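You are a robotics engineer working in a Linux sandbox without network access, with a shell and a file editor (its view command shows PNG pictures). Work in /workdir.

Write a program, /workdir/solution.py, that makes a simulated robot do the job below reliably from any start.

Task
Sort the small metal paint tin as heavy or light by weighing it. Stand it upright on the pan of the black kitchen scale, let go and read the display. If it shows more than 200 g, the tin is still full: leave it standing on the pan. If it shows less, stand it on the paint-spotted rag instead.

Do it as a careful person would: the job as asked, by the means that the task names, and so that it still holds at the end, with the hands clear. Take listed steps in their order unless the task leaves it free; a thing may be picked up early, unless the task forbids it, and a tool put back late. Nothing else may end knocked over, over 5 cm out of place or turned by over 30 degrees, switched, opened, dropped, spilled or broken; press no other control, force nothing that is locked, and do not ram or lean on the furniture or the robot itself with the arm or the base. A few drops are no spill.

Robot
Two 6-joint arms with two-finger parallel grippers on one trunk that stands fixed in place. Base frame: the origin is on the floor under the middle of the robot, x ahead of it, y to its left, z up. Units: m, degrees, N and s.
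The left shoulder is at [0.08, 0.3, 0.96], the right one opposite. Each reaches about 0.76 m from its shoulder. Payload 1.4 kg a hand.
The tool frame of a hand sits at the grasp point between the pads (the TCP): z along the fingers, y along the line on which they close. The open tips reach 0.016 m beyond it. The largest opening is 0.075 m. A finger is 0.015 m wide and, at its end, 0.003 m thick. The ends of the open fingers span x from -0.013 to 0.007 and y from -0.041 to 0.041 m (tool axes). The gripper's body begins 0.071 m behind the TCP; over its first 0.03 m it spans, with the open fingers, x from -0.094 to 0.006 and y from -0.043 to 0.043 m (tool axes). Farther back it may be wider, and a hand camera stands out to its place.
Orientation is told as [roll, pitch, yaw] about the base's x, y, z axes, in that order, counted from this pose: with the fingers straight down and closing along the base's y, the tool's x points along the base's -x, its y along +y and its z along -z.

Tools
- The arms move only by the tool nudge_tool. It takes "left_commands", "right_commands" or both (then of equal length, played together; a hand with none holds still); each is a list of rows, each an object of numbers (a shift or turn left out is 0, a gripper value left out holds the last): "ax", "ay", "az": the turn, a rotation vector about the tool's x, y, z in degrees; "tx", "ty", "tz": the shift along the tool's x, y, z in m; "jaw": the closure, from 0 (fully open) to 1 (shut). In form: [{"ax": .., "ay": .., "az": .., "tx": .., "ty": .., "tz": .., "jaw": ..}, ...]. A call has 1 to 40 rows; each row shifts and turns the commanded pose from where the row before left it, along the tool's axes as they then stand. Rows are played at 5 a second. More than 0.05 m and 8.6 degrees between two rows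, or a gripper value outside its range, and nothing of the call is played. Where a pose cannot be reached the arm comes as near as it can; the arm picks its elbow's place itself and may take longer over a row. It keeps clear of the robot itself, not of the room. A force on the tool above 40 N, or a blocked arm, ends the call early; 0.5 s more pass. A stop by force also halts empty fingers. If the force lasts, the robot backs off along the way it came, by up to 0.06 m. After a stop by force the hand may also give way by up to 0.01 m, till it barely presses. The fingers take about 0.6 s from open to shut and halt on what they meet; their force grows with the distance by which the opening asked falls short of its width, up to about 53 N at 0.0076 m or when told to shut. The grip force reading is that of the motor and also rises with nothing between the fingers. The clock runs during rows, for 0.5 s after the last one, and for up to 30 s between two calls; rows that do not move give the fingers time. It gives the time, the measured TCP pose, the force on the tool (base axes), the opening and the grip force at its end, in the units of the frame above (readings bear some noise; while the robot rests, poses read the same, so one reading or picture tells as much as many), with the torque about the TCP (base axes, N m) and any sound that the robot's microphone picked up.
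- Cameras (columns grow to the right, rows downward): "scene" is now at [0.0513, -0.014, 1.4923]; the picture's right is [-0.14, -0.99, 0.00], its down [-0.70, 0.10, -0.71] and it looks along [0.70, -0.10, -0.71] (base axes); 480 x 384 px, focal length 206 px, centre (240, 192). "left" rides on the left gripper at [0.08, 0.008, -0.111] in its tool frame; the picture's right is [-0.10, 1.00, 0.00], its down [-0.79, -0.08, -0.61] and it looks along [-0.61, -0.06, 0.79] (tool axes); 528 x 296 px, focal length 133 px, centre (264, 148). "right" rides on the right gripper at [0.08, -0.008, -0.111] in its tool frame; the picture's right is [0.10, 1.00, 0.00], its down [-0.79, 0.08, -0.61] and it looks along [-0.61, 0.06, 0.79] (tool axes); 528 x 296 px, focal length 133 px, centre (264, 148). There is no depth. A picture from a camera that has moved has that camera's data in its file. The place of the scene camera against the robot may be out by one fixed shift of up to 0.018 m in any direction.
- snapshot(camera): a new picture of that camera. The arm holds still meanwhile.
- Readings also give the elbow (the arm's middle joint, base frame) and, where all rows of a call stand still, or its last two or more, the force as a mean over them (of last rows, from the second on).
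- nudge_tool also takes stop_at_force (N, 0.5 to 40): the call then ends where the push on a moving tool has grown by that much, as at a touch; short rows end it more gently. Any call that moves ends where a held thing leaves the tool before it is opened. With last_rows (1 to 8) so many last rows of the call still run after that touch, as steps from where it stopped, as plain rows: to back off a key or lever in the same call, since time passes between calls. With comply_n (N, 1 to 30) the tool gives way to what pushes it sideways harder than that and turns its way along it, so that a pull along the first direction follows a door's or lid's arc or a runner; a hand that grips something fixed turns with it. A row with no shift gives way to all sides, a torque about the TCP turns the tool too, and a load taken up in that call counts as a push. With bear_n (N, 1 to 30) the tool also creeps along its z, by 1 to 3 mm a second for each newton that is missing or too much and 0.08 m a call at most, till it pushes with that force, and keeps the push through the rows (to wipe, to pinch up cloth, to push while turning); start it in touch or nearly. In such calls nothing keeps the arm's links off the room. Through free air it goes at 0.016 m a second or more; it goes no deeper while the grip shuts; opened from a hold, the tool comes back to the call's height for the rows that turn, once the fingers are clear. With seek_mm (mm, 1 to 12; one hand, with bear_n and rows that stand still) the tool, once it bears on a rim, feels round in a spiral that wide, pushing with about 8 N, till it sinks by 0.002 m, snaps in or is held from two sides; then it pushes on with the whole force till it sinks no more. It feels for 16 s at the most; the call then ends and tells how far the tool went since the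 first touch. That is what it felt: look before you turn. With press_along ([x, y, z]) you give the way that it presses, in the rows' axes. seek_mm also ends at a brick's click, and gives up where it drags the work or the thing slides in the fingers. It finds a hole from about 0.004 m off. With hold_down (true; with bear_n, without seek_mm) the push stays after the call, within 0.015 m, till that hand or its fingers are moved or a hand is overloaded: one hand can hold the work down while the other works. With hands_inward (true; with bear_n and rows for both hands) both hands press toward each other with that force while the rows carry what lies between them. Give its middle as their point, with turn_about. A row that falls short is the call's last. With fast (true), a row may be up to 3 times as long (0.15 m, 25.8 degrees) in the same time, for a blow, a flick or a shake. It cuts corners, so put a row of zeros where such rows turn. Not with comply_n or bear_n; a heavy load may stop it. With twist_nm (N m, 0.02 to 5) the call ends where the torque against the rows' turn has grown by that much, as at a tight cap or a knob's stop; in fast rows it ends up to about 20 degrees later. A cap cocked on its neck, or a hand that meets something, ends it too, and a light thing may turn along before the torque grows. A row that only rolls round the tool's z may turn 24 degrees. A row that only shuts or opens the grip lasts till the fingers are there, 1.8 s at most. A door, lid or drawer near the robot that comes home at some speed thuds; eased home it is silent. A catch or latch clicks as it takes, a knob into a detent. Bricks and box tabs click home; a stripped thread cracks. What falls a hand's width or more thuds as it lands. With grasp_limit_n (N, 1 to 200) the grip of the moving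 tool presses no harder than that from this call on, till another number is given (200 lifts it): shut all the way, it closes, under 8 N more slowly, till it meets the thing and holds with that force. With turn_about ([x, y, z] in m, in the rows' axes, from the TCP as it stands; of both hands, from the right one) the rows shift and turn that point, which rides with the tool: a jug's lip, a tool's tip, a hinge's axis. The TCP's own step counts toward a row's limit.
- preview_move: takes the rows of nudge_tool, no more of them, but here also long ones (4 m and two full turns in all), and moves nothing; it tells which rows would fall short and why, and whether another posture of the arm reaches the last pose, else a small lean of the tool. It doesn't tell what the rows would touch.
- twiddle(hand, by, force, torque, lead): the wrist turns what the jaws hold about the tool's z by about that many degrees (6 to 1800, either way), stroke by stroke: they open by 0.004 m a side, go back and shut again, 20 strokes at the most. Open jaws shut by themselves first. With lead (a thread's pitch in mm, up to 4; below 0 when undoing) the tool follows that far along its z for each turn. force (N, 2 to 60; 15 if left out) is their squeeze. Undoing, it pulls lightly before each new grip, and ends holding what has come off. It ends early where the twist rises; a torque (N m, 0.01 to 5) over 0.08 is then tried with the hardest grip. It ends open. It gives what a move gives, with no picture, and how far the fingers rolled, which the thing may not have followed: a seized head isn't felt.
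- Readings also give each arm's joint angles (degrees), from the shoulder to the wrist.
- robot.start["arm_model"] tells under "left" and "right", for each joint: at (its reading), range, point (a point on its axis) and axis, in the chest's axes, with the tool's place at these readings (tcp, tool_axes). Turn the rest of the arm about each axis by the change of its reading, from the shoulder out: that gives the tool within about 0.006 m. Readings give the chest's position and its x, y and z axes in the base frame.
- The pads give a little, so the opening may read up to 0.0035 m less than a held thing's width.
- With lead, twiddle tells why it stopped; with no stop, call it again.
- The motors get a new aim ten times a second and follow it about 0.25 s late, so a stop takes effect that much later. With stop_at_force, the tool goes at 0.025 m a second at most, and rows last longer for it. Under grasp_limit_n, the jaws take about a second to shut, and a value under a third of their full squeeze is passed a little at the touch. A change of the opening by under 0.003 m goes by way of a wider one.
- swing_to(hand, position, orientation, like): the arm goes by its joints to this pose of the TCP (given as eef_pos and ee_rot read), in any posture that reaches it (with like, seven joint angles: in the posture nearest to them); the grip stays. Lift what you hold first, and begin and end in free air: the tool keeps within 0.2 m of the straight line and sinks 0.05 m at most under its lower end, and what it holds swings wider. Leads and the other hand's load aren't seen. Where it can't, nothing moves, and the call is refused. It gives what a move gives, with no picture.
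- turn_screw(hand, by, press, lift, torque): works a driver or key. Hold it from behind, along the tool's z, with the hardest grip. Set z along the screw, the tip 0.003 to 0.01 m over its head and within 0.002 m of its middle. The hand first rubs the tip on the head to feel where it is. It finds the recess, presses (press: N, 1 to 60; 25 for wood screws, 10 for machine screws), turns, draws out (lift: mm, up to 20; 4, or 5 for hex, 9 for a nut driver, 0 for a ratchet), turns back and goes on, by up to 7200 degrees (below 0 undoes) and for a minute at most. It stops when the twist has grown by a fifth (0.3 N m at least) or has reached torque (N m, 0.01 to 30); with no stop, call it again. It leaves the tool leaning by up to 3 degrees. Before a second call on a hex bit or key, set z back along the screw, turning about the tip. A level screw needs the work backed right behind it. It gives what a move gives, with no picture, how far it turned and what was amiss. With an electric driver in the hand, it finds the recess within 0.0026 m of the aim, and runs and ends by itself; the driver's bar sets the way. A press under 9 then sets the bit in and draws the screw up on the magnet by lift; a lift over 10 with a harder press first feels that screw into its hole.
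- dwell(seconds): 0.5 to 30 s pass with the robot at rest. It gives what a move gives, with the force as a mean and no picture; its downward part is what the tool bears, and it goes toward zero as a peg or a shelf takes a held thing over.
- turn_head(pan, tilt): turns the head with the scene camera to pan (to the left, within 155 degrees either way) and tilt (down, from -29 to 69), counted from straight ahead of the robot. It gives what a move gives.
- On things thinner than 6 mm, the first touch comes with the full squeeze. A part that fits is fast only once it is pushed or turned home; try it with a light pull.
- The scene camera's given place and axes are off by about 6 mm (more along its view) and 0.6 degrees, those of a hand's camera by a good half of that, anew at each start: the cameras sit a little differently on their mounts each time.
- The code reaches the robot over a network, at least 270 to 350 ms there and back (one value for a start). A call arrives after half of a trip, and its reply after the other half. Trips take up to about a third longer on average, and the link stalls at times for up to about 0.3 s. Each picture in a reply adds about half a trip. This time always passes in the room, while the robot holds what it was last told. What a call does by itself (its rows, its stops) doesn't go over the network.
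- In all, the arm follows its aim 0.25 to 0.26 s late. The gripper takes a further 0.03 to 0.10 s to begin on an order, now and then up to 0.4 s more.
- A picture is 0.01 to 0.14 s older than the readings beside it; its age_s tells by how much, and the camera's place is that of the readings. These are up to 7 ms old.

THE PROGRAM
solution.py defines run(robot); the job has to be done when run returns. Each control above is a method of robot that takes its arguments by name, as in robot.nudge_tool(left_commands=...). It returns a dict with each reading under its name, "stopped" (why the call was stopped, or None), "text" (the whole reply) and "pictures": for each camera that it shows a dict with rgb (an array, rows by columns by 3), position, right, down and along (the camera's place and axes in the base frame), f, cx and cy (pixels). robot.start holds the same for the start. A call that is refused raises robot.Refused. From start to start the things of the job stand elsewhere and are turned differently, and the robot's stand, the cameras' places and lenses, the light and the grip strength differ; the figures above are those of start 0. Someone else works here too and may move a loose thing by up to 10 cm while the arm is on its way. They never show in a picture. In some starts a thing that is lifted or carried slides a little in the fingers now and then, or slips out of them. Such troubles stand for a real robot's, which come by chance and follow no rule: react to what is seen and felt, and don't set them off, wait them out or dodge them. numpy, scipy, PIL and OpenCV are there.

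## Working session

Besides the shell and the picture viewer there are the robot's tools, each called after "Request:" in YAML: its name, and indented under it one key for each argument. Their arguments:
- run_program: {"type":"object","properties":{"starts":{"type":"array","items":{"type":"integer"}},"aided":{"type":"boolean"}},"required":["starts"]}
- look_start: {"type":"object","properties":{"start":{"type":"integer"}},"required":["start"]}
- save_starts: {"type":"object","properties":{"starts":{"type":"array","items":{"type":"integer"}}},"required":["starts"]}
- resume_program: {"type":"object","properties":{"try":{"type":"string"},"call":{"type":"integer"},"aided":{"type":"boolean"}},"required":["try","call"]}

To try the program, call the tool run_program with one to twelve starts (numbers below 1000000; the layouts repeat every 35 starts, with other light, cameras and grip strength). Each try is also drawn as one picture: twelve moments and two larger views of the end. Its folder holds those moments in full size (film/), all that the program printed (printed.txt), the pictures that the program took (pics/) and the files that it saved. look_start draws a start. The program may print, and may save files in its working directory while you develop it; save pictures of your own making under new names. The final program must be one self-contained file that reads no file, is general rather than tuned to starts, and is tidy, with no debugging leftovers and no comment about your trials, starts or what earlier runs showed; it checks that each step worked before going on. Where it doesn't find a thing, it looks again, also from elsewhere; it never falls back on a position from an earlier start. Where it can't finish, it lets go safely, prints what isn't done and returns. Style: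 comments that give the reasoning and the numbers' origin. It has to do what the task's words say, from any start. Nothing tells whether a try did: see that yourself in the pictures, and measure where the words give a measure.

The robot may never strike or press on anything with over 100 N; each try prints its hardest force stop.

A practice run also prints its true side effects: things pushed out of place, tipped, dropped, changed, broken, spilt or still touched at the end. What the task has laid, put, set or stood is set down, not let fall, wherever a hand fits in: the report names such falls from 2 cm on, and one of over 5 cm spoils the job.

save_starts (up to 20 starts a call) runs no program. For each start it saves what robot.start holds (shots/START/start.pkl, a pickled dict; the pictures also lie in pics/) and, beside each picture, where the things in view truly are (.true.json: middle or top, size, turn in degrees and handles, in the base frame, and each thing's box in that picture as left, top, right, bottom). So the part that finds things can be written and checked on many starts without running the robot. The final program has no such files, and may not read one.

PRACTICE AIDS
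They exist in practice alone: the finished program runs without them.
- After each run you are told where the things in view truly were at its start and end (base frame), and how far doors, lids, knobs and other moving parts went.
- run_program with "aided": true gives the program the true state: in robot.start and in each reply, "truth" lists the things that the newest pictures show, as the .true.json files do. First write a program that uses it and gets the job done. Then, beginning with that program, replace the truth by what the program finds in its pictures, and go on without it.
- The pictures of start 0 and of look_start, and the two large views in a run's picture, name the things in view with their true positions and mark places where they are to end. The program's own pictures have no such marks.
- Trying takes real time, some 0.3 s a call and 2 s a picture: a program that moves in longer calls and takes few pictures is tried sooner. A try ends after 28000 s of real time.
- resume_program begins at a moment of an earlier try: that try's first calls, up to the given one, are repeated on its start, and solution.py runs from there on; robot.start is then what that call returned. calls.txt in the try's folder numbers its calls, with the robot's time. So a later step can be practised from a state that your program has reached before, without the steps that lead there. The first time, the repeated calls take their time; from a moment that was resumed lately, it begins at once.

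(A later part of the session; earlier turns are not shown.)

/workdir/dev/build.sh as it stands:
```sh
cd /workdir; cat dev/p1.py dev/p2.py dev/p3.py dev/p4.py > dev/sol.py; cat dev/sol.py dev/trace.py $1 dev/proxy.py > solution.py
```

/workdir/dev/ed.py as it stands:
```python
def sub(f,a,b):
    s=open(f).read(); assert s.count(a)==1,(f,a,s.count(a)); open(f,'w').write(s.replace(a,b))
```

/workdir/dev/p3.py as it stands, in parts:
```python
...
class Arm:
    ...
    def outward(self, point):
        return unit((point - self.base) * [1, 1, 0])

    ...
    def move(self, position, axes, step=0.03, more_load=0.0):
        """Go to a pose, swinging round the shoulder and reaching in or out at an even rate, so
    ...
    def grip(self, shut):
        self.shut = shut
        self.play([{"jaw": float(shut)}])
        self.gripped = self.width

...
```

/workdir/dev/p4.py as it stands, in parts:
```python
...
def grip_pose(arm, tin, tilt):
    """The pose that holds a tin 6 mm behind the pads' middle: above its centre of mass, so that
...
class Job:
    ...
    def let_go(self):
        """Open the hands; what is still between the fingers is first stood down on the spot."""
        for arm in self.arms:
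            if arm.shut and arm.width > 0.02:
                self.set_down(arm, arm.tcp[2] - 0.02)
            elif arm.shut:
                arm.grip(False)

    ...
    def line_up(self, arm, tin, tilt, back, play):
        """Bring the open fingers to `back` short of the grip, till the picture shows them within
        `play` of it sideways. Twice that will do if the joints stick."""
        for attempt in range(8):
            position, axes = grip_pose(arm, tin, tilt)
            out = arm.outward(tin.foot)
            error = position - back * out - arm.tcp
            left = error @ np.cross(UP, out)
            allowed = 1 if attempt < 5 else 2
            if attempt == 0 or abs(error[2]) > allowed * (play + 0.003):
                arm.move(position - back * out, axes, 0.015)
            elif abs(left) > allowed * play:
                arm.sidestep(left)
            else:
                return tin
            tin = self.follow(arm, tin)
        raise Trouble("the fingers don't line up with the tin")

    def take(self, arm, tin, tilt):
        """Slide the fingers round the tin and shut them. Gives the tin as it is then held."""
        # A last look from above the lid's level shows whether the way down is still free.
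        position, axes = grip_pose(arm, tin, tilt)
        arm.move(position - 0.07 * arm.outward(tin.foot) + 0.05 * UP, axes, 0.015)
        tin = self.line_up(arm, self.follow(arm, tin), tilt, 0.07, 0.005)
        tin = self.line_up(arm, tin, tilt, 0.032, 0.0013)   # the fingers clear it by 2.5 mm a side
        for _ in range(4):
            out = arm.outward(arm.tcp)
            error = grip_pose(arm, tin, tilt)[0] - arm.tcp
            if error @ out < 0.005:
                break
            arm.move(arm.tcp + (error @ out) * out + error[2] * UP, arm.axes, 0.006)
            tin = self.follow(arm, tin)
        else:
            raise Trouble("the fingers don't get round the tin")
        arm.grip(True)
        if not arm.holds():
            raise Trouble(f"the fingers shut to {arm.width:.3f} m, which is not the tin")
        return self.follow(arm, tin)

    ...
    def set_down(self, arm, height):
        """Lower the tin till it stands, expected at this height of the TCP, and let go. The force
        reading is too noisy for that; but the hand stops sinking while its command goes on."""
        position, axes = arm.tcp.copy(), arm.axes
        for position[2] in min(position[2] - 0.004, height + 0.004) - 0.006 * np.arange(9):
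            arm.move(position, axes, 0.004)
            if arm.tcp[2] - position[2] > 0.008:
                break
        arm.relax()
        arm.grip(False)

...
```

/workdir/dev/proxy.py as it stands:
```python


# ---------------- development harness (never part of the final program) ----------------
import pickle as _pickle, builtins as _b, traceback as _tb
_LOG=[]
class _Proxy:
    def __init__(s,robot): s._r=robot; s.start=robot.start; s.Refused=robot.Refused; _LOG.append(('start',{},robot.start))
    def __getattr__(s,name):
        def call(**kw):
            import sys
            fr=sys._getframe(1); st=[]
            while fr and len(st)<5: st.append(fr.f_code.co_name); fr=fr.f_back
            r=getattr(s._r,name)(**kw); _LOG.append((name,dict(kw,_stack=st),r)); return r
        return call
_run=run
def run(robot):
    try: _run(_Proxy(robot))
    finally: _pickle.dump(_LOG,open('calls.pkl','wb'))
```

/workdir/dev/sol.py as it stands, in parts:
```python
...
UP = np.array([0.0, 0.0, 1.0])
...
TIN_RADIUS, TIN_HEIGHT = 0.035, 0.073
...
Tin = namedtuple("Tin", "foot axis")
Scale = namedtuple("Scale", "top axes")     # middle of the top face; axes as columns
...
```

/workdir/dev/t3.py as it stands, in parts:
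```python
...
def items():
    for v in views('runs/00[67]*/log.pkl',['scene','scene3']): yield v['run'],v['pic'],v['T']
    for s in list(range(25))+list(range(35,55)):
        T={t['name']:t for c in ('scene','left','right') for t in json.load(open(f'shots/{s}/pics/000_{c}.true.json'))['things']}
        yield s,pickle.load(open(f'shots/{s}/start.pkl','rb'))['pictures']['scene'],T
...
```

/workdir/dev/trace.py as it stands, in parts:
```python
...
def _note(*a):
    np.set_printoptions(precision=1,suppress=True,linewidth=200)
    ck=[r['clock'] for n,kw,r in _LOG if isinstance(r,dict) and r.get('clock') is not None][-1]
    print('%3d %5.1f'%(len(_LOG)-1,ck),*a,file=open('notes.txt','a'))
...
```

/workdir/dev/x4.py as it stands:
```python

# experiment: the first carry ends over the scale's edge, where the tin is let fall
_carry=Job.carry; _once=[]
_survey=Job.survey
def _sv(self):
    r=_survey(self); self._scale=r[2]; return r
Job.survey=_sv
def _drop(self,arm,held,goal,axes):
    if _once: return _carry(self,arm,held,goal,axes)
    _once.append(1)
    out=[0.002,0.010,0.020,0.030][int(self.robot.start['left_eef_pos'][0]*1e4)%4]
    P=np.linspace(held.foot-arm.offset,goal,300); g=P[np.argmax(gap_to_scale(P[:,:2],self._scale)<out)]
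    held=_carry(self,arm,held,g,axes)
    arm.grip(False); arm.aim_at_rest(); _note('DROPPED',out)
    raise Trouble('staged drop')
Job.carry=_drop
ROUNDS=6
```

```bash
cd /workdir && cat > dev/calls.py <<'E'
import pickle,sys,numpy as np
L=pickle.load(open('runs/%s/calls.pkl'%sys.argv[1],'rb'))
for i in range(int(sys.argv[2]),int(sys.argv[3])+1):
    n,kw,r=L[i]
    if n!='nudge_tool': continue
    s='left' if 'left_commands' in kw else 'right'
    tr={t['name']:t for t in (r.get('truth') or [])}
    print(i,[x for x in kw['_stack'] if x not in('play','command','g')][:2],len(kw[s+'_commands']),r[s+'_eef_pos'],r[s+'_ee_rot'][1],r[s+'_grip_width'],'STOP' if r['stopped'] else '',[ (t['centre'],t['tilt']) for k,t in tr.items() if k in('small enamel tin','lid')])
E
python3 dev/calls.py 019_start8 23 30; echo; python3 dev/calls.py 019_start11 78 86; echo;  python3 dev/calls.py 019_start19 53 61; echo; python3 dev/calls.py 019_start19 104 111
cat > dev/t24.py <<'E'
import pickle,glob,numpy as np,sys
# height of the tin just before each release in set_down
for d in sorted(glob.glob('runs/01[4-9]*')+glob.glob('runs/0[2-9]*')):
    L=pickle.load(open(d+'/calls.pkl','rb')); o=[]
    for i,(n,kw,r) in enumerate(L):
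        if n=='nudge_tool' and 'relax' in kw['_stack']:
            g=lambda r:[(t['centre'],t['tilt']) for t in r['truth'] if t['name']=='small enamel tin'] if r.get('truth') else []
            a,b=g(r),g(L[i+1][2])
            if a and b: o.append('%d/%d'%(round((a[0][0][2]-b[0][0][2])*1e3),a[0][1]))
    print(d[5:],o,end='; ')
E
python3 dev/t24.py
```

```text
23 ['move', 'bring'] 3 [0.5405, 0.0535, 0.9571] -53.8 0.0708  [([0.53, 0.049, 0.943], 0), ([0.53, 0.049, 0.981], 0)]
25 ['move', 'bring'] 3 [0.5631, 0.0449, 0.9765] -57.8 0.0196  [([0.543, 0.05, 0.905], 0), ([0.543, 0.05, 0.943], 0)]
26 ['grip', 'let_go'] 1 [0.5633, 0.0447, 0.9769] -57.9 0.0751  [([0.543, 0.05, 0.905], 0), ([0.543, 0.05, 0.943], 0)]
27 ['move', 'park'] 7 [0.5241, 0.0169, 0.9966] -59.0 0.0751  [([0.543, 0.05, 0.905], 0), ([0.543, 0.05, 0.943], 0)]
28 ['move', 'park'] 4 [0.4944, -0.0035, 1.0404] -46.7 0.0751  [([0.543, 0.05, 0.905], 0), ([0.543, 0.05, 0.943], 0)]
29 ['move', 'park'] 9 [0.2994, -0.1362, 1.036] -46.3 0.0751  [([0.543, 0.05, 0.905], 0), ([0.543, 0.05, 0.943], 0)]
30 ['move', 'park'] 9 [0.3483, -0.3019, 1.028] -44.6 0.0751  [([0.543, 0.05, 0.905], 0), ([0.543, 0.05, 0.943], 0)]

78 ['move', 'bring'] 5 [0.6835, 0.0132, 0.9876] -65.4 0.0701  [([0.676, 0.018, 0.949], 0), ([0.675, 0.018, 0.987], 0)]
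81 ['move', 'set_down'] 8 [0.6846, 0.0109, 0.9629] -65.7 0.0701  [([0.677, 0.017, 0.924], 1), ([0.677, 0.017, 0.962], 1)]
82 ['move', 'set_down'] 3 [0.6865, 0.0112, 0.9638] -67.0 0.0701  [([0.679, 0.016, 0.924], 0), ([0.678, 0.016, 0.962], 0)]
83 ['move', 'set_down'] 5 [0.6869, 0.0116, 0.9623] -67.2 0.0701  [([0.679, 0.016, 0.924], 0), ([0.678, 0.016, 0.961], 0)]
84 ['relax', 'set_down'] 5 [0.6858, 0.0108, 0.9621] -67.0 0.0698  [([0.678, 0.016, 0.924], 0), ([0.678, 0.016, 0.961], 0)]
85 ['grip', 'set_down'] 1 [0.6884, 0.0099, 0.97] -67.9 0.0751  [([0.678, 0.016, 0.923], 0), ([0.678, 0.016, 0.961], 0)]
86 ['move', 'park'] 7 [0.6448, 0.0291, 0.9858] -68.6 0.0751  [([0.678, 0.016, 0.923], 0), ([0.678, 0.016, 0.961], 0)]

53 ['move', 'line_up'] 2 [0.6302, 0.0829, 0.9421] -58.3 0.0751  [([0.645, 0.069, 0.917], 23), ([0.645, 0.084, 0.952], 23)]
55 ['move', 'take'] 6 [0.6645, 0.0724, 0.9561] -60.3 0.0751  [([0.649, 0.073, 0.916], 20), ([0.649, 0.086, 0.951], 20)]
57 ['grip', 'take'] 1 [0.6666, 0.0724, 0.9591] -60.6 0.063  [([0.645, 0.073, 0.917], 16), ([0.645, 0.084, 0.953], 16)]
58 ['move', 'set_down'] 6 [0.6721, 0.0722, 0.9653] -62.2 0.0001 STOP [([0.636, 0.072, 0.916], 21), ([0.636, 0.086, 0.951], 21)]
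59 ['grip', 'let_go'] 1 [0.672, 0.0721, 0.9656] -62.2 0.0751  [([0.636, 0.072, 0.916], 21), ([0.636, 0.086, 0.951], 21)]
60 ['move', 'park'] 7 [0.6243, 0.0902, 0.9737] -61.4 0.0751  [([0.63, 0.078, 0.915], 18), ([0.63, 0.089, 0.951], 18)]
61 ['move', 'park'] 8 [0.5847, 0.104, 1.0275] -44.5 0.0751  [([0.63, 0.078, 0.915], 18), ([0.63, 0.089, 0.951], 18)]

104 ['move', 'bring'] 4 [0.6807, -0.0316, 0.968] -63.8 0.0705  [([0.677, -0.026, 0.941], 5), ([0.674, -0.024, 0.979], 5)]
107 ['move', 'set_down'] 6 [0.68, -0.0317, 0.9536] -64.1 0.0705  [([0.676, -0.026, 0.927], 6), ([0.673, -0.024, 0.964], 6)]
108 ['move', 'set_down'] 4 [0.6837, -0.0336, 0.9537] -65.6 0.0705  [([0.679, -0.029, 0.928], 7), ([0.676, -0.026, 0.965], 7)]
109 ['relax', 'set_down'] 5 [0.6837, -0.0338, 0.9536] -65.9 0.0704  [([0.68, -0.029, 0.928], 7), ([0.676, -0.026, 0.965], 7)]
110 ['grip', 'set_down'] 1 [0.6838, -0.0337, 0.9535] -65.9 0.0753  [([0.684, -0.032, 0.923], 0), ([0.684, -0.032, 0.961], 0)]
111 ['move', 'park'] 7 [0.6372, -0.0095, 0.9603] -64.9 0.0753  [([0.684, -0.032, 0.923], 0), ([0.684, -0.032, 0.961], 0)]
014_start17 ['1/1']; 014_start18 ['1/0', '1/0']; 014_start3 ['0/0', '3/5']; 014_start6 ['1/1']; 015_start0 []; 016_start0 ['1/0']; 016_start14 ['0/0', '1/1']; 016_start9 ['1/1', '1/0', '1/0', '0/1']; 017_start11 ['1/0']; 017_start12 ['1/1']; 017_start13 ['2/2']; 017_start14 ['3/4']; 017_start16 ['1/0']; 017_start19 ['1/0']; 017_start2 ['1/0']; 017_start20 ['2/2']; 017_start21 ['0/0']; 017_start22 ['1/0']; 017_start5 ['1/0']; 017_start8 ['1/0']; 018_start12 ['3/4']; 018_start13 []; 018_start16 ['5/7']; 018_start5 []; 019_start11 ['1/0']; 019_start13 ['2/2']; 019_start19 ['5/7']; 019_start22 ['1/0']; 019_start5 ['9/8']; 019_start8 ['1/0']; 
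```

```bash
cd /workdir && python3 - <<'E'
import sys; sys.path.insert(0,'dev')
from ed import sub
sub('dev/p4.py','''            left = error @ np.cross(UP, out)
''','''            left = error @ np.cross(tin.axis, out)
''')
sub('dev/p4.py','''        for _ in range(4):
            out = arm.outward(arm.tcp)
            error = grip_pose(arm, tin, tilt)[0] - arm.tcp
            if error @ out < 0.005:
                break
            arm.move(arm.tcp + (error @ out) * out + error[2] * UP, arm.axes, 0.006)
''','''        for _ in range(5):
            out = arm.outward(arm.tcp)
            error = grip_pose(arm, tin, tilt)[0] - arm.tcp
            near_lid = (arm.tcp - tin.foot) @ tin.axis > TIN_HEIGHT - 0.010 and error[2] < -0.004
            if error @ out < 0.005 and not near_lid:
                break
            arm.move(arm.tcp + (error @ out) * out + error[2] * UP, arm.axes, 0.006)
''')
sub('dev/p4.py','arm.shut and arm.width > 0.02','arm.shut and arm.width > 0.05')
sub('dev/p3.py','''        self.shut = shut
        self.play''','''        self.shut, self.load = shut, 0.0
        self.play''')
E
sh dev/build.sh dev/x4.py; sed -i 's/^ROUNDS=6/ROUNDS=9/' dev/x4.py; sh dev/build.sh dev/x4.py; for s in 5 13 22; do echo == $s; sed -n '/DROPPED/,$p' runs/019_start$s/notes.txt | grep -v -E "HEAD scale| read | scale " | cut -c1-110| head -24; done
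```

```text
== 5
 29  45.5 DROPPED 0.002
 34  54.5 HEAD tin 4.81 [-12.2  97.5] [-16. 107.]
 37  60.7 appro l [ 127.4   -1.7 -159.7] [-0.8 22.2] 4.86  T [605  67 917] 24
 38  60.7 HEAD tin 3.13 [-11.1  97.2] [-16. 107.]
 40  65.9 take  l [  63.1  -19.1 -102.8] [-8.  20.4] 4.70  T [605  67 917] 24
 42  68.6 line_ l [ 72.4 -21.4 -57.8] [-5.7 20.7] 3.93  T [605  67 917] 24
 44  70.7 line_ l [ 65.7 -19.6 -54.7] [-5.9 21.2] 3.92  T [605  67 917] 24
 46  73.3 line_ l [ 38.  -20.4 -55.8] [-5.8 22.6] 4.15  T [613  66 917] 26
 48  75.3 line_ l [ 30.4 -21.3 -56.8] [-5.7 22. ] 4.16  T [614  66 917] 25
 50  77.4 line_ l [ 28.  -19.5 -51.5] [-7.7 21.5] 4.19  T [614  66 917] 25
 52  80.4 take  l [  5.3 -18.2 -57.3] [-7.6 20.8] 4.03  T [619  68 917] 23
 54  82.7 take  l [  4.3 -19.8 -56.5] [-7.8 20.3] 4.03 w 0.0706 N 0.0 T [619  67 917] 23
 54  82.7 TAKEN left 54 [-20.  -11.8  -4.7]
 56  86.0 bring l [  3.7  -0.8 -59.5] [-7.   2.4] 4.15 w 0.0706 N 2.8 T [598  57 942] 8
 58  88.2 bring l [  6.3  -0.3 -59.1] [-9.3  2. ] 4.08 w 0.0706 N 2.3 T [602  34 957] 10
 60  90.5 bring l [  4.4  -1.  -59.3] [-7.9  2.1] 4.08 w 0.0706 N 2.4 T [601  34 943] 9
 62  93.5 bring l [  5.8  -0.1 -59.1] [-9.1  1.7] 4.10 w 0.0706 N 3.0 T [622 -43 954] 10
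 64  95.8 bring l [  5.3  -0.6 -59. ] [-9.   1.7] 4.13 w 0.0706 N 3.0 T [622 -43 948] 9
 68 103.6 DOWN 21.5
 73 113.2 HEAD tin 4.58 [ 3.5 -6.1] [ 1. -5.]
 76 120.5 appro r [ 115.7    4.8 -137. ] [ 4.5 -3.4] 5.12  T [622 -45 923] 0
 77 120.5 HEAD tin 3.90 [ 4.3 -5.9] [ 1. -5.]
 86 137.8 HEAD tin 4.53 [ 3.8 -6.1] [ 1. -5.]
== 13
 29  48.3 DROPPED 0.01
 34  57.3 HEAD tin 4.26 [-47.   97.1] [-48. 107.]
 37  64.5 appro r [ 129.6  -13.6 -161.4] [11.5 22.5] 3.61  T [640 -67 917] 24
 38  64.5 HEAD tin 4.25 [-47.6  97.8] [-48. 107.]
 40  69.6 take  r [  51.7  -15.2 -101. ] [11.5 22.2] 3.58  T [640 -67 917] 24
 42  72.4 line_ r [ 50.2 -19.5 -56.9] [12.1 21.6] 3.50  T [640 -67 917] 24
 44  74.5 line_ r [ 49.9 -22.6 -53. ] [12.1 21.8] 3.50  T [640 -67 917] 24
 46  77.2 line_ r [  7.2 -23.5 -57.5] [14.3 21.4] 4.03  T [640 -67 917] 24
 48  79.5 line_ r [  9.4 -20.5 -48.7] [14.9 22.1] 3.73  T [640 -67 917] 24
 50  82.7 take  r [-11.9 -17.5 -58.4] [13.8 18.7] 4.10  T [648 -60 915] 20
 52  85.4 take  r [-21.1 -16.4 -59.7] [12.7 18.3] 3.92  T [648 -60 915] 19
 54  88.3 take  r [-21.6 -18.3 -59.4] [12.3 17.8] 3.92 w 0.0701 N 0.0 T [649 -61 916] 19
 54  88.3 TAKEN right 51 [14.2  2.2 -5.7]
 61 102.2 HEAD tin 4.48 [-40.4 105.2] [-40. 115.]
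 64 109.6 appro r [ 124.    -6.5 -156.9] [10.  16.5] 4.14  T [648 -59 915] 19
 65 109.6 HEAD tin 4.37 [-40.6 106.7] [-40. 115.]
 67 115.0 take  r [ 54.2  -9.3 -90.7] [ 9.  17.1] 3.93  T [648 -59 915] 19
 69 117.7 line_ r [ 58.4 -16.5 -46.8] [ 8.6 18.2] 3.73  T [648 -59 915] 19
 71 120.5 line_ r [ 16.  -16.9 -48.9] [11.  17.3] 3.75  T [648 -59 915] 19
 73 123.9 take  r [-12.2 -16.1 -49. ] [12.9 17.2] 4.21  T [655 -56 915] 18
 75 126.2 take  r [-18.  -16.2 -48.1] [13.3 16.7] 4.24  T [655 -56 915] 18
 77 129.1 take  r [-17.6 -14.  -48.7] [12.8 16.5] 4.21 w 0.0703 N 0.0 T [655 -55 915] 18
 77 129.1 TAKEN right 51 [17.5  5.9 -8.3]
 79 132.7 bring r [-19.   -0.8 -49.9] [13.8  2.7] 4.45 w 0.0703 N 3.0 T [641 -69 928] 9
== 22
 27  44.5 DROPPED 0.02
 32  53.7 HEAD tin 4.94 [-95.6 104.8] [-97. 113.]
 35  61.3 appro r [ 139.1    0.7 -169.5] [17.  11.9] 3.21  T [591  23 916] 20
 36  61.3 HEAD tin 4.66 [-96.5 108.5] [-97. 113.]
 38  66.5 take  r [  38.9   -8.3 -106.8] [14.1 10.6] 3.16  T [591  23 916] 20
 40  69.2 line_ r [ 47.3 -13.6 -56.7] [12.   9.1] 3.05  T [591  23 916] 20
 42  71.7 line_ r [ 11.5  -8.7 -68.6] [14.1 10.3] 3.60  T [595  27 915] 19
 44  74.0 line_ r [  6.8  -9.4 -67.8] [14.2 10.6] 3.67  T [595  27 915] 18
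 46  76.4 line_ r [ 11.4  -8.9 -58.8] [13.1  9.8] 3.54  T [595  27 915] 18
 48  78.7 line_ r [ 12.1  -9.3 -57. ] [13.3  9.4] 3.48  T [595  27 915] 18
 50  81.0 line_ r [ 13.6  -8.  -53.3] [12.8  9.6] 3.36  T [595  27 915] 18
 52  84.3 take  r [-21.3  -7.1 -69.2] [12.   6.4] 3.17  T [600  30 914] 17
 54  86.8 take  r [-21.9  -9.  -68.7] [11.9  6.1] 3.08 w 0.0698 N 0.0 T [600  29 915] 17
 54  86.8 TAKEN right 54 [-2.   0.5 -7.7]
 56  90.2 bring r [-22.1   8.  -68.9] [12.3 -7.1] 2.96 w 0.0698 N 2.0 T [595  12 935] 9
 58  92.6 bring r [-21.7   8.9 -69.5] [12.4 -8.4] 2.96 w 0.0698 N 1.6 T [610  -2 951] 8
 60  94.9 bring r [-23.1   8.8 -69.3] [13.6 -8. ] 2.96 w 0.0698 N 1.6 T [610  -2 941] 9
 65 105.6 HEAD tin 4.32 [-31.5  40.6] [-31.  39.]
 68 112.9 appro r [ 119.4   -4.6 -150.9] [ 6.  -7.8] 3.61  T [657 -51 923] 0
 69 112.9 HEAD tin 2.94 [-30.1  45.7] [-31.  39.]
 71 118.1 take  r [  64.4    7.7 -100. ] [ 5.2 -6.3] 2.99  T [657 -51 923] 0
 73 121.0 line_ r [ 60.1   3.7 -47.4] [ 3.9 -6.6] 2.98  T [657 -51 923] 0
 75 123.7 line_ r [ 20.    5.7 -53. ] [ 5.8 -5. ] 3.83  T [657 -51 923] 0
 77 127.0 take  r [-10.8   7.2 -50.9] [ 4.6 -4.4] 3.42  T [657 -51 923] 0
```

```bash
cd /workdir && python3 dev/calls.py 019_start5 62 69; cat > dev/t25.py <<'E'
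import pickle,glob,numpy as np,sys
for d in sorted(glob.glob('runs/017*')+glob.glob('runs/019*')):
    L=pickle.load(open(d+'/calls.pkl','rb')); o=[]
    for i,(n,kw,r) in enumerate(L):
        if n=='nudge_tool' and 'set_down' in kw['_stack']:
            s='left' if 'left_commands' in kw else 'right'
            t=[t['centre'][2] for t in r.get('truth') or [] if t['name']=='small enamel tin']
            o.append('%s%.1f/%d'%({'move':'','relax':'R','grip':'G'}[[x for x in kw['_stack'] if x in('move','relax','grip')][0]],r[s+'_eef_pos'][2]*1e3-900,round(t[0]*1e3-923) if t else -99))
    print(d[5:],*o)
E
python3 dev/t25.py
```

```text
63 ['move', 'bring'] 2 [0.6264, -0.0427, 0.9759] -56.7 0.0706  [([0.622, -0.043, 0.948], 9), ([0.617, -0.039, 0.985], 9)]
66 ['move', 'set_down'] 8 [0.629, -0.0446, 0.9655] -57.9 0.0706  [([0.625, -0.045, 0.937], 11), ([0.62, -0.04, 0.974], 11)]
67 ['relax', 'set_down'] 5 [0.6223, -0.043, 0.9587] -55.6 0.0706  [([0.618, -0.041, 0.932], 8), ([0.615, -0.037, 0.969], 8)]
68 ['grip', 'set_down'] 1 [0.6286, -0.0467, 0.9689] -58.2 0.0746  [([0.622, -0.045, 0.923], 0), ([0.622, -0.045, 0.961], 0)]
69 ['move', 'park'] 7 [0.5879, -0.0234, 0.9912] -59.8 0.0746  [([0.622, -0.045, 0.923], 0), ([0.622, -0.045, 0.961], 0)]
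017_start11 56.3/1 54.7/1 53.7/1 R53.6/1 G54.3/0
017_start12 54.3/1 54.9/1 54.6/1 R52.4/1 G52.6/0
017_start13 41.2/3 39.9/2 39.9/2 R38.4/2 G38.3/0
017_start14 52.2/3 52.7/3 R50.5/3 G50.2/0
017_start16 39.7/2 37.6/1 37.8/1 R36.7/1 G36.5/0
017_start19 50.1/1 50.7/1 49.4/1 R48.6/1 G48.8/0
017_start2 63.9/1 64.4/1 64.4/1 R62.7/1 G63.5/0
017_start20 35.4/7 29.6/2 28.6/2 R28.6/2 G27.4/0
017_start21 51.1/12 39.4/1 39.4/1 38.1/1 R38.2/0 G38.2/0
017_start22 43.4/1 43.1/1 43.2/1 R42.2/1 G42.5/0
017_start5 44.4/1 44.0/1 43.9/1 R42.8/1 G43.8/0
017_start8 42.3/8 34.7/1 34.6/1 34.3/1 R34.2/1 G34.3/0
019_start11 62.9/1 63.8/1 62.3/1 R62.1/1 G70.0/0
019_start13 49.2/7 43.9/2 43.8/2 R41.9/2 G42.3/0
019_start19 65.3/-7 53.6/4 53.7/5 R53.6/5 G53.5/0
019_start22 63.5/1 64.2/1 R61.2/1 G62.5/0
019_start5 65.5/14 R58.7/9 G68.9/0
019_start8 45.5/1 44.9/1 45.0/1 R44.1/1 G43.8/0
```

```bash
cd /workdir && python3 - <<'E'
import sys; sys.path.insert(0,'dev')
from ed import sub
sub('dev/p4.py','''            arm.move(position, axes, 0.004)
            if arm.tcp[2] - position[2] > 0.008:
                break
''','''            before = arm.tcp[2]
            arm.move(position, axes, 0.004)
            if before - arm.tcp[2] < 0.002 and arm.tcp[2] - position[2] > 0.008:   # pressing with 1 N
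                break
''')
E
cat > dev/x5.py <<'E'

# experiment: a thing seems to have been elsewhere until some moment, as if it were moved then
_mode=[None]; _state={'on':True}
def _setup(job):
    if _mode[0] is None:
        k=int(job.robot.start['left_eef_pos'][0]*1e4); _mode[0]=MODES[k%len(MODES)]; _note('MODE',_mode[0])
    return _mode[0]
MODES=[('scale',(0.0,-0.07)),('scale',(-0.06,0.03)),('scale',(0.03,0.05)),('tin_late',(0.07,0.0)),('tin_late',(0.0,0.06)),('tin',(0.04,0.03)),('tin_late',(0.025,-0.02))]
_survey=Job.survey
def _sv(self):
    view,tin,scale=_survey(self); m,d=_setup(self); d=np.r_[d,0]
    if _state['on']:
        if m=='scale': scale=Scale(scale.top+d,scale.axes); _state['on']=False
        if m=='tin': tin=Tin(tin.foot+d,tin.axis); _state['on']=False
    return view,tin,scale
Job.survey=_sv
_take=Job.take
def _tk(self,arm,tin,tilt):
    m,d=_setup(self)
    if _state['on'] and m=='tin_late': tin=Tin(tin.foot+np.r_[d,0],tin.axis); _state['on']=False
    return _take(self,arm,tin,tilt)
Job.take=_tk
E
python3 - <<'E'
import pickle
M=[('scale',(0.0,-0.07)),('scale',(-0.06,0.03)),('scale',(0.03,0.05)),('tin_late',(0.07,0.0)),('tin_late',(0.0,0.06)),('tin',(0.04,0.03)),('tin_late',(0.025,-0.02))]
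for s in range(25):
    d=pickle.load(open(f'/workdir/shots/{s}/start.pkl','rb')); print(s,M[int(d['left_eef_pos'][0]*1e4)%7],end='; ')
E
sh dev/build.sh dev/x5.py
```

```text
0 ('scale', (0.03, 0.05)); 1 ('tin', (0.04, 0.03)); 2 ('scale', (0.0, -0.07)); 3 ('scale', (0.03, 0.05)); 4 ('scale', (0.03, 0.05)); 5 ('tin_late', (0.07, 0.0)); 6 ('scale', (0.03, 0.05)); 7 ('tin_late', (0.025, -0.02)); 8 ('tin_late', (0.025, -0.02)); 9 ('scale', (0.03, 0.05)); 10 ('tin_late', (0.0, 0.06)); 11 ('scale', (0.0, -0.07)); 12 ('tin_late', (0.025, -0.02)); 13 ('tin_late', (0.0, 0.06)); 14 ('tin_late', (0.0, 0.06)); 15 ('tin_late', (0.07, 0.0)); 16 ('scale', (-0.06, 0.03)); 17 ('tin_late', (0.0, 0.06)); 18 ('scale', (0.03, 0.05)); 19 ('tin_late', (0.025, -0.02)); 20 ('scale', (-0.06, 0.03)); 21 ('tin_late', (0.0, 0.06)); 22 ('scale', (0.03, 0.05)); 23 ('tin_late', (0.025, -0.02)); 24 ('tin_late', (0.07, 0.0)); 
```

Request:
run_program:
  starts: [1,2,5,7,10,16,6]
  aided: true

```text
start 1: the program ran to its end; ended at 176 s after 105 calls; force stops 0; side effects: none; picture: runs/020_start1/film.png
truly, at the start (base frame, m): small enamel tin middle [0.609, 0.094, 0.905], turned 142.0 degrees; kitchen scale pan top [0.587, -0.14, 0.888], turned -90.0 degrees; measuring jug middle [0.549, 0.38, 0.942], turned 90.0 degrees; paint palette middle [0.549, 0.2, 0.875], turned 0.0 degrees; kitchen scale middle [0.569, -0.14, 0.879], turned -90.0 degrees; painted sheet middle [0.63, -0.46, 0.87], its own corners [[0.696, -0.57, 0.87], [0.711, -0.36, 0.871], [0.564, -0.35, 0.87], [0.549, -0.56, 0.87]], 100% lying open; lid middle [0.609, 0.094, 0.943], turned 142.0 degrees; left cupboard door middle [0.509, 0.299, 0.491], turned to 0.0 degrees (shut 0.0, open 108.0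)
truly, at the end (base frame, m): small enamel tin middle [0.57, -0.134, 0.923], turned 121.0 degrees; kitchen scale pan top [0.587, -0.14, 0.888], turned -90.0 degrees; kitchen scale tare button middle [0.483, -0.195, 0.889], slid to -0.0 (shut 0.0, open 0.002); measuring jug middle [0.549, 0.38, 0.942], turned 90.0 degrees; paint palette middle [0.549, 0.2, 0.875], turned 0.0 degrees; lid middle [0.57, -0.134, 0.961], turned 121.0 degrees; kitchen scale middle [0.569, -0.14, 0.879], turned -90.0 degrees; painted sheet middle [0.63, -0.46, 0.87], its own corners [[0.696, -0.57, 0.87], [0.711, -0.36, 0.871], [0.564, -0.35, 0.87], [0.549, -0.56, 0.87]], 100% lying open
truly, parts that move: left cupboard door turns from 0 (shut) to 108 (open) degrees: 0 at the start, 0 to 0 on the way, 0 at the end; kitchen scale tare button slides from 0 (shut) to 2 (open) mm: -0 at the start, -0 to -0 on the way, -0 at the end
Looking again: the head sees the tin in another place
Looking again: the way is longer than it looked
Looking again: stopped in row 9 (left hand): the held thing left the tool; the commanded pose is now the measured one
The display shows 314 g.
Done: the tin is full and stands on the pan.

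start 2: the program ran to its end; ended at 166 s after 97 calls; force stops 0; side effects: none; picture: runs/020_start2/film.png
truly, at the start (base frame, m): small enamel tin middle [0.678, 0.141, 0.905], turned -156.0 degrees; kitchen scale pan top [0.637, -0.04, 0.888], turned -90.0 degrees; paint palette middle [0.599, 0.3, 0.875], turned 0.0 degrees; painted sheet middle [0.63, -0.36, 0.87], its own corners [[0.696, -0.47, 0.87], [0.711, -0.26, 0.871], [0.564, -0.25, 0.87], [0.549, -0.46, 0.87]], 100% lying open; kitchen scale tare button middle [0.533, -0.095, 0.889], slid to -0.0 (shut 0.0, open 0.002); measuring jug middle [0.599, 0.48, 0.942], turned 90.0 degrees; lid middle [0.678, 0.141, 0.943], turned -156.0 degrees; kitchen scale middle [0.619, -0.04, 0.879], turned -90.0 degrees; top drawer middle [0.694, -0.52, 0.744], slid to 0.0 (shut 0.0, open 0.445); left cupboard door middle [0.509, 0.399, 0.491], turned to 0.0 degrees (shut 0.0, open 108.0)
truly, at the end (base frame, m): small enamel tin middle [0.646, -0.042, 0.923], turned -171.0 degrees; kitchen scale pan top [0.637, -0.04, 0.888], turned -90.0 degrees; paint palette middle [0.599, 0.3, 0.875], turned 0.0 degrees; kitchen scale tare button middle [0.533, -0.095, 0.889], slid to -0.0 (shut 0.0, open 0.002); measuring jug middle [0.599, 0.48, 0.942], turned 90.0 degrees; painted sheet middle [0.63, -0.36, 0.87], its own corners [[0.696, -0.47, 0.87], [0.711, -0.26, 0.871], [0.564, -0.25, 0.87], [0.549, -0.46, 0.87]], 100% lying open; lid middle [0.646, -0.042, 0.961], turned -171.0 degrees; kitchen scale middle [0.619, -0.04, 0.879], turned -90.0 degrees
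truly, parts that move: kitchen scale tare button slides from 0 (shut) to 2 (open) mm: -0 at the start, -0 to -0 on the way, -0 at the end; top drawer slides from 0 (shut) to 445 (open) mm: 0 at the start, 0 to 0 on the way, 0 at the end; left cupboard door turns from 0 (shut) to 108 (open) degrees: 0 at the start, 0 to 0 on the way, 0 at the end
The scale has been moved.
Looking again: stopped in row 2 (left hand): the arm was blocked; the commanded pose is now the measured one
The display shows 314 g.
Done: the tin is full and stands on the pan.

start 5: the program ran to its end; ended at 113 s after 67 calls; force stops 0; side effects: none; picture: runs/020_start5/film.png
truly, at the start (base frame, m): small enamel tin middle [0.6, 0.185, 0.905], turned -6.0 degrees; kitchen scale pan top [0.621, -0.04, 0.888], turned -90.0 degrees; paint palette middle [0.583, 0.3, 0.875], turned 0.0 degrees; kitchen scale tare button middle [0.517, -0.095, 0.889], slid to -0.0 (shut 0.0, open 0.002); lid middle [0.6, 0.185, 0.943], turned -6.0 degrees; painted sheet middle [0.63, -0.36, 0.87], its own corners [[0.696, -0.47, 0.87], [0.711, -0.26, 0.871], [0.564, -0.25, 0.87], [0.549, -0.46, 0.87]], 100% lying open; measuring jug middle [0.583, 0.48, 0.942], turned 90.0 degrees; kitchen scale middle [0.603, -0.04, 0.879], turned -90.0 degrees; top drawer middle [0.694, -0.52, 0.744], slid to 0.0 (shut 0.0, open 0.445); left cupboard door middle [0.509, 0.399, 0.491], turned to 0.0 degrees (shut 0.0, open 108.0)
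truly, at the end (base frame, m): small enamel tin middle [0.616, -0.043, 0.923], turned -24.0 degrees; kitchen scale pan top [0.621, -0.04, 0.888], turned -90.0 degrees; paint palette middle [0.583, 0.3, 0.875], turned 0.0 degrees; kitchen scale tare button middle [0.517, -0.095, 0.889], slid to -0.0 (shut 0.0, open 0.002); measuring jug middle [0.583, 0.48, 0.942], turned 90.0 degrees; painted sheet middle [0.63, -0.36, 0.87], its own corners [[0.696, -0.47, 0.87], [0.711, -0.26, 0.871], [0.564, -0.25, 0.87], [0.549, -0.46, 0.87]], 100% lying open; lid middle [0.616, -0.043, 0.961], turned -24.0 degrees; kitchen scale middle [0.603, -0.04, 0.879], turned -90.0 degrees
truly, parts that move: kitchen scale tare button slides from 0 (shut) to 2 (open) mm: -0 at the start, -0 to -0 on the way, -0 at the end; top drawer slides from 0 (shut) to 445 (open) mm: 0 at the start, 0 to 0 on the way, 0 at the end; left cupboard door turns from 0 (shut) to 108 (open) degrees: 0 at the start, 0 to 0 on the way, 0 at the end
Looking again: the hand camera has lost the tin
The display shows 314 g.
Done: the tin is full and stands on the pan.

start 7: the program ran to its end; ended at 110 s after 65 calls; force stops 0; side effects: none; picture: runs/020_start7/film.png
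truly, at the start (base frame, m): small enamel tin middle [0.553, 0.121, 0.905], turned 2.0 degrees; kitchen scale pan top [0.573, -0.04, 0.888], turned -90.0 degrees; paint palette middle [0.535, 0.3, 0.875], turned 0.0 degrees; kitchen scale tare button middle [0.469, -0.095, 0.889], slid to -0.0 (shut 0.0, open 0.002); measuring jug middle [0.535, 0.48, 0.942], turned 90.0 degrees; painted sheet middle [0.63, -0.36, 0.87], its own corners [[0.696, -0.47, 0.87], [0.711, -0.26, 0.871], [0.564, -0.25, 0.87], [0.549, -0.46, 0.87]], 100% lying open; lid middle [0.553, 0.121, 0.943], turned 2.0 degrees; kitchen scale middle [0.555, -0.04, 0.879], turned -90.0 degrees; top drawer middle [0.694, -0.52, 0.744], slid to 0.0 (shut 0.0, open 0.445); left cupboard door middle [0.509, 0.399, 0.491], turned to 0.0 degrees (shut 0.0, open 108.0)
truly, at the end (base frame, m): small enamel tin middle [0.574, -0.04, 0.923], turned -14.0 degrees; kitchen scale pan top [0.573, -0.04, 0.888], turned -90.0 degrees; paint palette middle [0.535, 0.3, 0.875], turned 0.0 degrees; measuring jug middle [0.535, 0.48, 0.942], turned 90.0 degrees; kitchen scale tare button middle [0.469, -0.095, 0.889], slid to -0.0 (shut 0.0, open 0.002); painted sheet middle [0.63, -0.36, 0.87], its own corners [[0.696, -0.47, 0.87], [0.711, -0.26, 0.871], [0.564, -0.25, 0.87], [0.549, -0.46, 0.87]], 100% lying open; lid middle [0.574, -0.04, 0.961], turned -14.0 degrees; kitchen scale middle [0.555, -0.04, 0.879], turned -90.0 degrees
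truly, parts that move: kitchen scale tare button slides from 0 (shut) to 2 (open) mm: -0 at the start, -0 to -0 on the way, -0 at the end; top drawer slides from 0 (shut) to 445 (open) mm: 0 at the start, 0 to 0 on the way, 0 at the end; left cupboard door turns from 0 (shut) to 108 (open) degrees: 0 at the start, 0 to 0 on the way, 0 at the end; right cupboard door turns from 0 (shut) to 108 (open) degrees: 0 at the start, 0 to 0 on the way, 0 at the end
Looking again: the hand camera has lost the tin
The display shows 314 g.
Done: the tin is full and stands on the pan.

start 10: the program ran to its end; ended at 118 s after 68 calls; force stops 0; side effects: none; picture: runs/020_start10/film.png
truly, at the start (base frame, m): small enamel tin middle [0.618, 0.1, 0.905], turned 24.0 degrees; kitchen scale pan top [0.605, -0.14, 0.888], turned -90.0 degrees; measuring jug middle [0.567, 0.38, 0.942], turned 90.0 degrees; paint palette middle [0.567, 0.2, 0.875], turned 0.0 degrees; kitchen scale middle [0.587, -0.14, 0.879], turned -90.0 degrees; painted sheet middle [0.63, -0.46, 0.87], its own corners [[0.696, -0.57, 0.87], [0.711, -0.36, 0.871], [0.564, -0.35, 0.87], [0.549, -0.56, 0.87]], 100% lying open; lid middle [0.618, 0.1, 0.943], turned 24.0 degrees; left cupboard door middle [0.509, 0.299, 0.491], turned to 0.0 degrees (shut 0.0, open 108.0)
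truly, at the end (base frame, m): small enamel tin middle [0.595, -0.135, 0.923], turned 4.0 degrees; kitchen scale pan top [0.605, -0.14, 0.888], turned -90.0 degrees; kitchen scale tare button middle [0.501, -0.195, 0.889], slid to -0.0 (shut 0.0, open 0.002); measuring jug middle [0.567, 0.38, 0.942], turned 90.0 degrees; paint palette middle [0.567, 0.2, 0.875], turned 0.0 degrees; lid middle [0.595, -0.135, 0.961], turned 4.0 degrees; kitchen scale middle [0.587, -0.14, 0.879], turned -90.0 degrees; painted sheet middle [0.63, -0.46, 0.87], its own corners [[0.696, -0.57, 0.87], [0.711, -0.36, 0.871], [0.564, -0.35, 0.87], [0.549, -0.56, 0.87]], 100% lying open
truly, parts that move: left cupboard door turns from 0 (shut) to 108 (open) degrees: 0 at the start, 0 to 0 on the way, 0 at the end; kitchen scale tare button slides from 0 (shut) to 2 (open) mm: -0 at the start, -0 to -0 on the way, -0 at the end
Looking again: the hand camera has lost the tin
The display shows 314 g.
Done: the tin is full and stands on the pan.

start 16: the program ran to its end; ended at 171 s after 103 calls; force stops 0; side effects: none; picture: runs/020_start16/film.png
truly, at the start (base frame, m): small enamel tin middle [0.6, 0.11, 0.905], turned -110.0 degrees; kitchen scale pan top [0.589, -0.04, 0.888], turned -90.0 degrees; paint palette middle [0.551, 0.3, 0.875], turned 0.0 degrees; kitchen scale tare button middle [0.485, -0.095, 0.889], slid to -0.0 (shut 0.0, open 0.002); painted sheet middle [0.63, -0.36, 0.87], its own corners [[0.696, -0.47, 0.87], [0.711, -0.26, 0.871], [0.564, -0.25, 0.87], [0.549, -0.46, 0.87]], 100% lying open; measuring jug middle [0.551, 0.48, 0.942], turned 90.0 degrees; lid middle [0.6, 0.11, 0.943], turned -110.0 degrees; kitchen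 scale middle [0.571, -0.04, 0.879], turned -90.0 degrees; top drawer middle [0.694, -0.52, 0.744], slid to 0.0 (shut 0.0, open 0.445); left cupboard door middle [0.509, 0.399, 0.491], turned to 0.0 degrees (shut 0.0, open 108.0)
truly, at the end (base frame, m): small enamel tin middle [0.596, -0.043, 0.923], turned -128.0 degrees; kitchen scale pan top [0.589, -0.04, 0.888], turned -90.0 degrees; paint palette middle [0.551, 0.3, 0.875], turned 0.0 degrees; kitchen scale tare button middle [0.485, -0.095, 0.889], slid to -0.0 (shut 0.0, open 0.002); measuring jug middle [0.551, 0.48, 0.942], turned 90.0 degrees; painted sheet middle [0.63, -0.36, 0.87], its own corners [[0.696, -0.47, 0.87], [0.711, -0.26, 0.871], [0.564, -0.25, 0.87], [0.549, -0.46, 0.87]], 100% lying open; lid middle [0.596, -0.043, 0.961], turned -128.0 degrees; kitchen scale middle [0.571, -0.04, 0.879], turned -90.0 degrees
truly, parts that move: kitchen scale tare button slides from 0 (shut) to 2 (open) mm: -0 at the start, -0 to -0 on the way, -0 at the end; top drawer slides from 0 (shut) to 445 (open) mm: 0 at the start, 0 to 0 on the way, 0 at the end; left cupboard door turns from 0 (shut) to 108 (open) degrees: 0 at the start, 0 to 0 on the way, 0 at the end; right cupboard door turns from 0 (shut) to 108 (open) degrees: 0 at the start, 0 to 0 on the way, 0 at the end
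The scale has been moved.
The display shows 314 g.
Done: the tin is full and stands on the pan.

start 6: the program ran to its end; ended at 101 s after 60 calls; force stops 0; side effects: none; picture: runs/020_start6/film.png
truly, at the start (base frame, m): small enamel tin middle [0.608, -0.075, 0.905], turned 95.0 degrees; kitchen scale pan top [0.688, -0.218, 0.888], turned -90.0 degrees; kitchen scale tare button middle [0.584, -0.273, 0.889], slid to -0.0 (shut 0.0, open 0.002); measuring jug middle [0.65, 0.302, 0.942], turned 90.0 degrees; painted sheet middle [0.63, -0.46, 0.87], its own corners [[0.696, -0.57, 0.87], [0.711, -0.36, 0.871], [0.564, -0.35, 0.87], [0.549, -0.56, 0.87]], 100% lying open; kitchen scale middle [0.67, -0.218, 0.879], turned -90.0 degrees; paint palette middle [0.65, 0.122, 0.875], turned 0.0 degrees; lid middle [0.608, -0.075, 0.943], turned 95.0 degrees; left cupboard door middle [0.509, 0.299, 0.491], turned to 0.0 degrees (shut 0.0, open 108.0)
truly, at the end (base frame, m): small enamel tin middle [0.682, -0.219, 0.923], turned 80.0 degrees; kitchen scale pan top [0.688, -0.218, 0.888], turned -90.0 degrees; kitchen scale tare button middle [0.584, -0.273, 0.889], slid to -0.0 (shut 0.0, open 0.002); measuring jug middle [0.65, 0.302, 0.942], turned 90.0 degrees; lid middle [0.682, -0.219, 0.961], turned 80.0 degrees; painted sheet middle [0.63, -0.46, 0.87], its own corners [[0.696, -0.57, 0.87], [0.711, -0.36, 0.871], [0.564, -0.35, 0.87], [0.549, -0.56, 0.87]], 100% lying open; kitchen scale middle [0.67, -0.218, 0.879], turned -90.0 degrees; paint palette middle [0.65, 0.122, 0.875], turned 0.0 degrees
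truly, parts that move: kitchen scale tare button slides from 0 (shut) to 2 (open) mm: -0 at the start, -0 to -0 on the way, -0 at the end; left cupboard door turns from 0 (shut) to 108 (open) degrees: 0 at the start, 0 to 0 on the way, 0 at the end; right cupboard door turns from 0 (shut) to 108 (open) degrees: 0 at the start, 0 to 0 on the way, 0 at the end; top drawer slides from 0 (shut) to 445 (open) mm: 0 at the start, 0 to 0 on the way, 0 at the end
The scale has been moved.
The display shows 314 g.
Done: the tin is full and stands on the pan.
```

```bash
cd /workdir && grep -v -E " read |^ *[0-9]+ +[0-9.]+ scale" runs/020_start2/notes.txt | cut -c1-110 | sed -n '1,26p'; python3 - <<'E'
import pickle,numpy as np
L=pickle.load(open('/workdir/runs/020_start2/calls.pkl','rb'))
for i,(n,kw,r) in enumerate(L):
    if r.get('stopped'):
        for j in (i-3,i-2,i-1,i):
            if L[j][0]=='nudge_tool': print(j,L[j][1]['_stack'],L[j][2]['left_eef_pos'],L[j][2]['left_ee_rot'],L[j][2]['left_joint angles'],L[j][2]['left_wrist_force'],[{k:round(v,4) for k,v in x.items()} for x in L[j][1]['left_commands']])
        print(r['text'][:600])
E
```

```text
  4   7.3 HEAD scale 1.05 [633.8 -31.9]
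  4   7.3 HEAD tin 3.69 [ 41.5 180.6] [ 41. 181.]
  4   7.3 MODE ('scale', (0.0, -0.07))
  7  14.5 appro l [ 128.6   -9.8 -131.6] [-4.2 -1.7] 4.97  T [678 141 905] 0
  8  14.5 HEAD tin 3.32 [ 41.2 250.3] [ 41. 181.]
 10  19.4 take  l [  61.6   -4.4 -119.9] [1.8 0.8] 3.92  T [678 141 905] 0
 12  22.2 line_ l [ 57.3   1.5 -63.9] [-0.2  1. ] 4.00  T [678 141 905] 0
 14  25.0 line_ l [ 26.4  -1.2 -69.3] [-1.5  0.2] 4.19  T [678 141 905] 0
 16  28.3 take  l [ -2.9  -1.  -68.9] [-1.1  0.9] 3.72  T [680 141 905] 0
 18  31.2 take  l [ -2.9   0.4 -69.1] [-1.2  1.4] 3.75 w 0.0710 N 0.0 T [680 142 905] 0
 18  31.2 TAKEN left 69 [ -3.5 -10.5  18.7]
 20  35.0 bring l [ -5.8  -0.  -69. ] [1.5 1.7] 3.88 w 0.0710 N 3.1 T [665 148 931] 2
 22  37.6 bring l [ -3.2  -0.2 -69.9] [-0.5  1.9] 3.94 w 0.0710 N 2.7 T [670 146 945] 0
 24  40.1 bring l [ -3.8  -0.3 -69.6] [0.2 1.9] 3.96 w 0.0710 N 2.8 T [668 130 946] 0
 26  43.1 bring l [ -4.4   0.8 -69.5] [ 1.  -1.7] 3.90 w 0.0710 N 2.9 T [654  56 943] 1
 28  46.0 bring l [ -3.6   0.2 -69.9] [0.3 1.9] 3.82 w 0.0710 N 3.2 T [643 -19 944] 0
 30  48.9 bring l [ -2.7   0.1 -69.5] [-0.9  1.7] 3.74 w 0.0710 N 3.0 T [630 -93 947] 0
 31  48.9 HEAD scale 0.76 [635.9 -42.9]
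 33  52.6 bring l [ -5.4   0.4 -69.3] [1.6 1.8] 4.04 w 0.0710 N 3.5 T [628 -76 927] 2
 38  62.9 DOWN 22.8
 43  73.9 HEAD scale 0.95 [635.9 -33.6]
 43  73.9 HEAD tin 3.62 [ -8.6 -35. ] [ -4. -37.]
 46  80.9 appro r [ 119.3   -3.4 -140.2] [-1.3  2.1] 4.41  T [633 -77 923] 0
 47  80.9 HEAD tin 3.54 [ -8.2 -37.8] [ -4. -37.]
 49  86.4 take  r [ 70.7  -3.9 -96.1] [-2.8  2.7] 3.90  T [633 -77 923] 0
 51  89.3 line_ r [ 71.4  -1.3 -46.6] [-3.9  2. ] 3.37  T [633 -77 923] 0
32 ['play', 'command', 'move', 'bring', 'carry'] [0.6259, -0.0882, 0.9846] [-3.7, -67.7, -31.0] [34.2, 52.1, 0.0, 52.9, 7.2, 89.3, 1.2] [7.2, -4.8, -3.1] [{'tx': -0.01, 'ty': 0.0115, 'tz': -0.0082, 'ax': -0.9119, 'ay': -1.2314, 'az': -0.1319}, {'tx': 0.0043, 'ty': 0.0089, 'tz': -0.0029, 'ax': -0.7135, 'ay': 0.3659, 'az': -0.0914}, {}]
34 ['play', 'command', 'move', 'bring', 'carry'] [0.6217, -0.0846, 0.984] [-3.3, -65.9, -31.1] [34.2, 51.7, 0.0, 52.4, 10.0, 89.5, 1.3] [0.6, -0.9, -0.4] [{'tx': -0.0212, 'ty': 0.0015, 'tz': -0.0038, 'ax': -0.3463, 'ay': -2.5598, 'az': 0.0125}, {}]
clock: 55.6
left_eef_pos: [0.6217, -0.0846, 0.984]
left_ee_rot: [-3.3, -65.9, -31.1]
left_wrist_force: [0.6, -0.9, -0.4]
left_wrist_torque: [-0.04, -0.03, -0.01]
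left_grip_width: 0.071
left_gripper_force: 53.4
left_joint angles: [34.2, 51.7, 0.0, 52.4, 10.0, 89.5, 1.3]
left_elbow: [0.2463, 0.169, 1.1229]
right_eef_pos: [0.3487, -0.3003, 1.0288]
right_ee_rot: [0.2, -45.2, -0.2]
right_wrist_force: [-0.3, 1.1, 0.0]
right_wrist_torque: [0.04, 0.01, -0.02]
right_grip_width: 0.0749
right_gripper_force: 0.1
right_joint angles: [-0.2, -27.2, 0.0, 123.1, 38.9, 89.8, 0.0]
right_elbow: [-0.0422, -0.3008,
```

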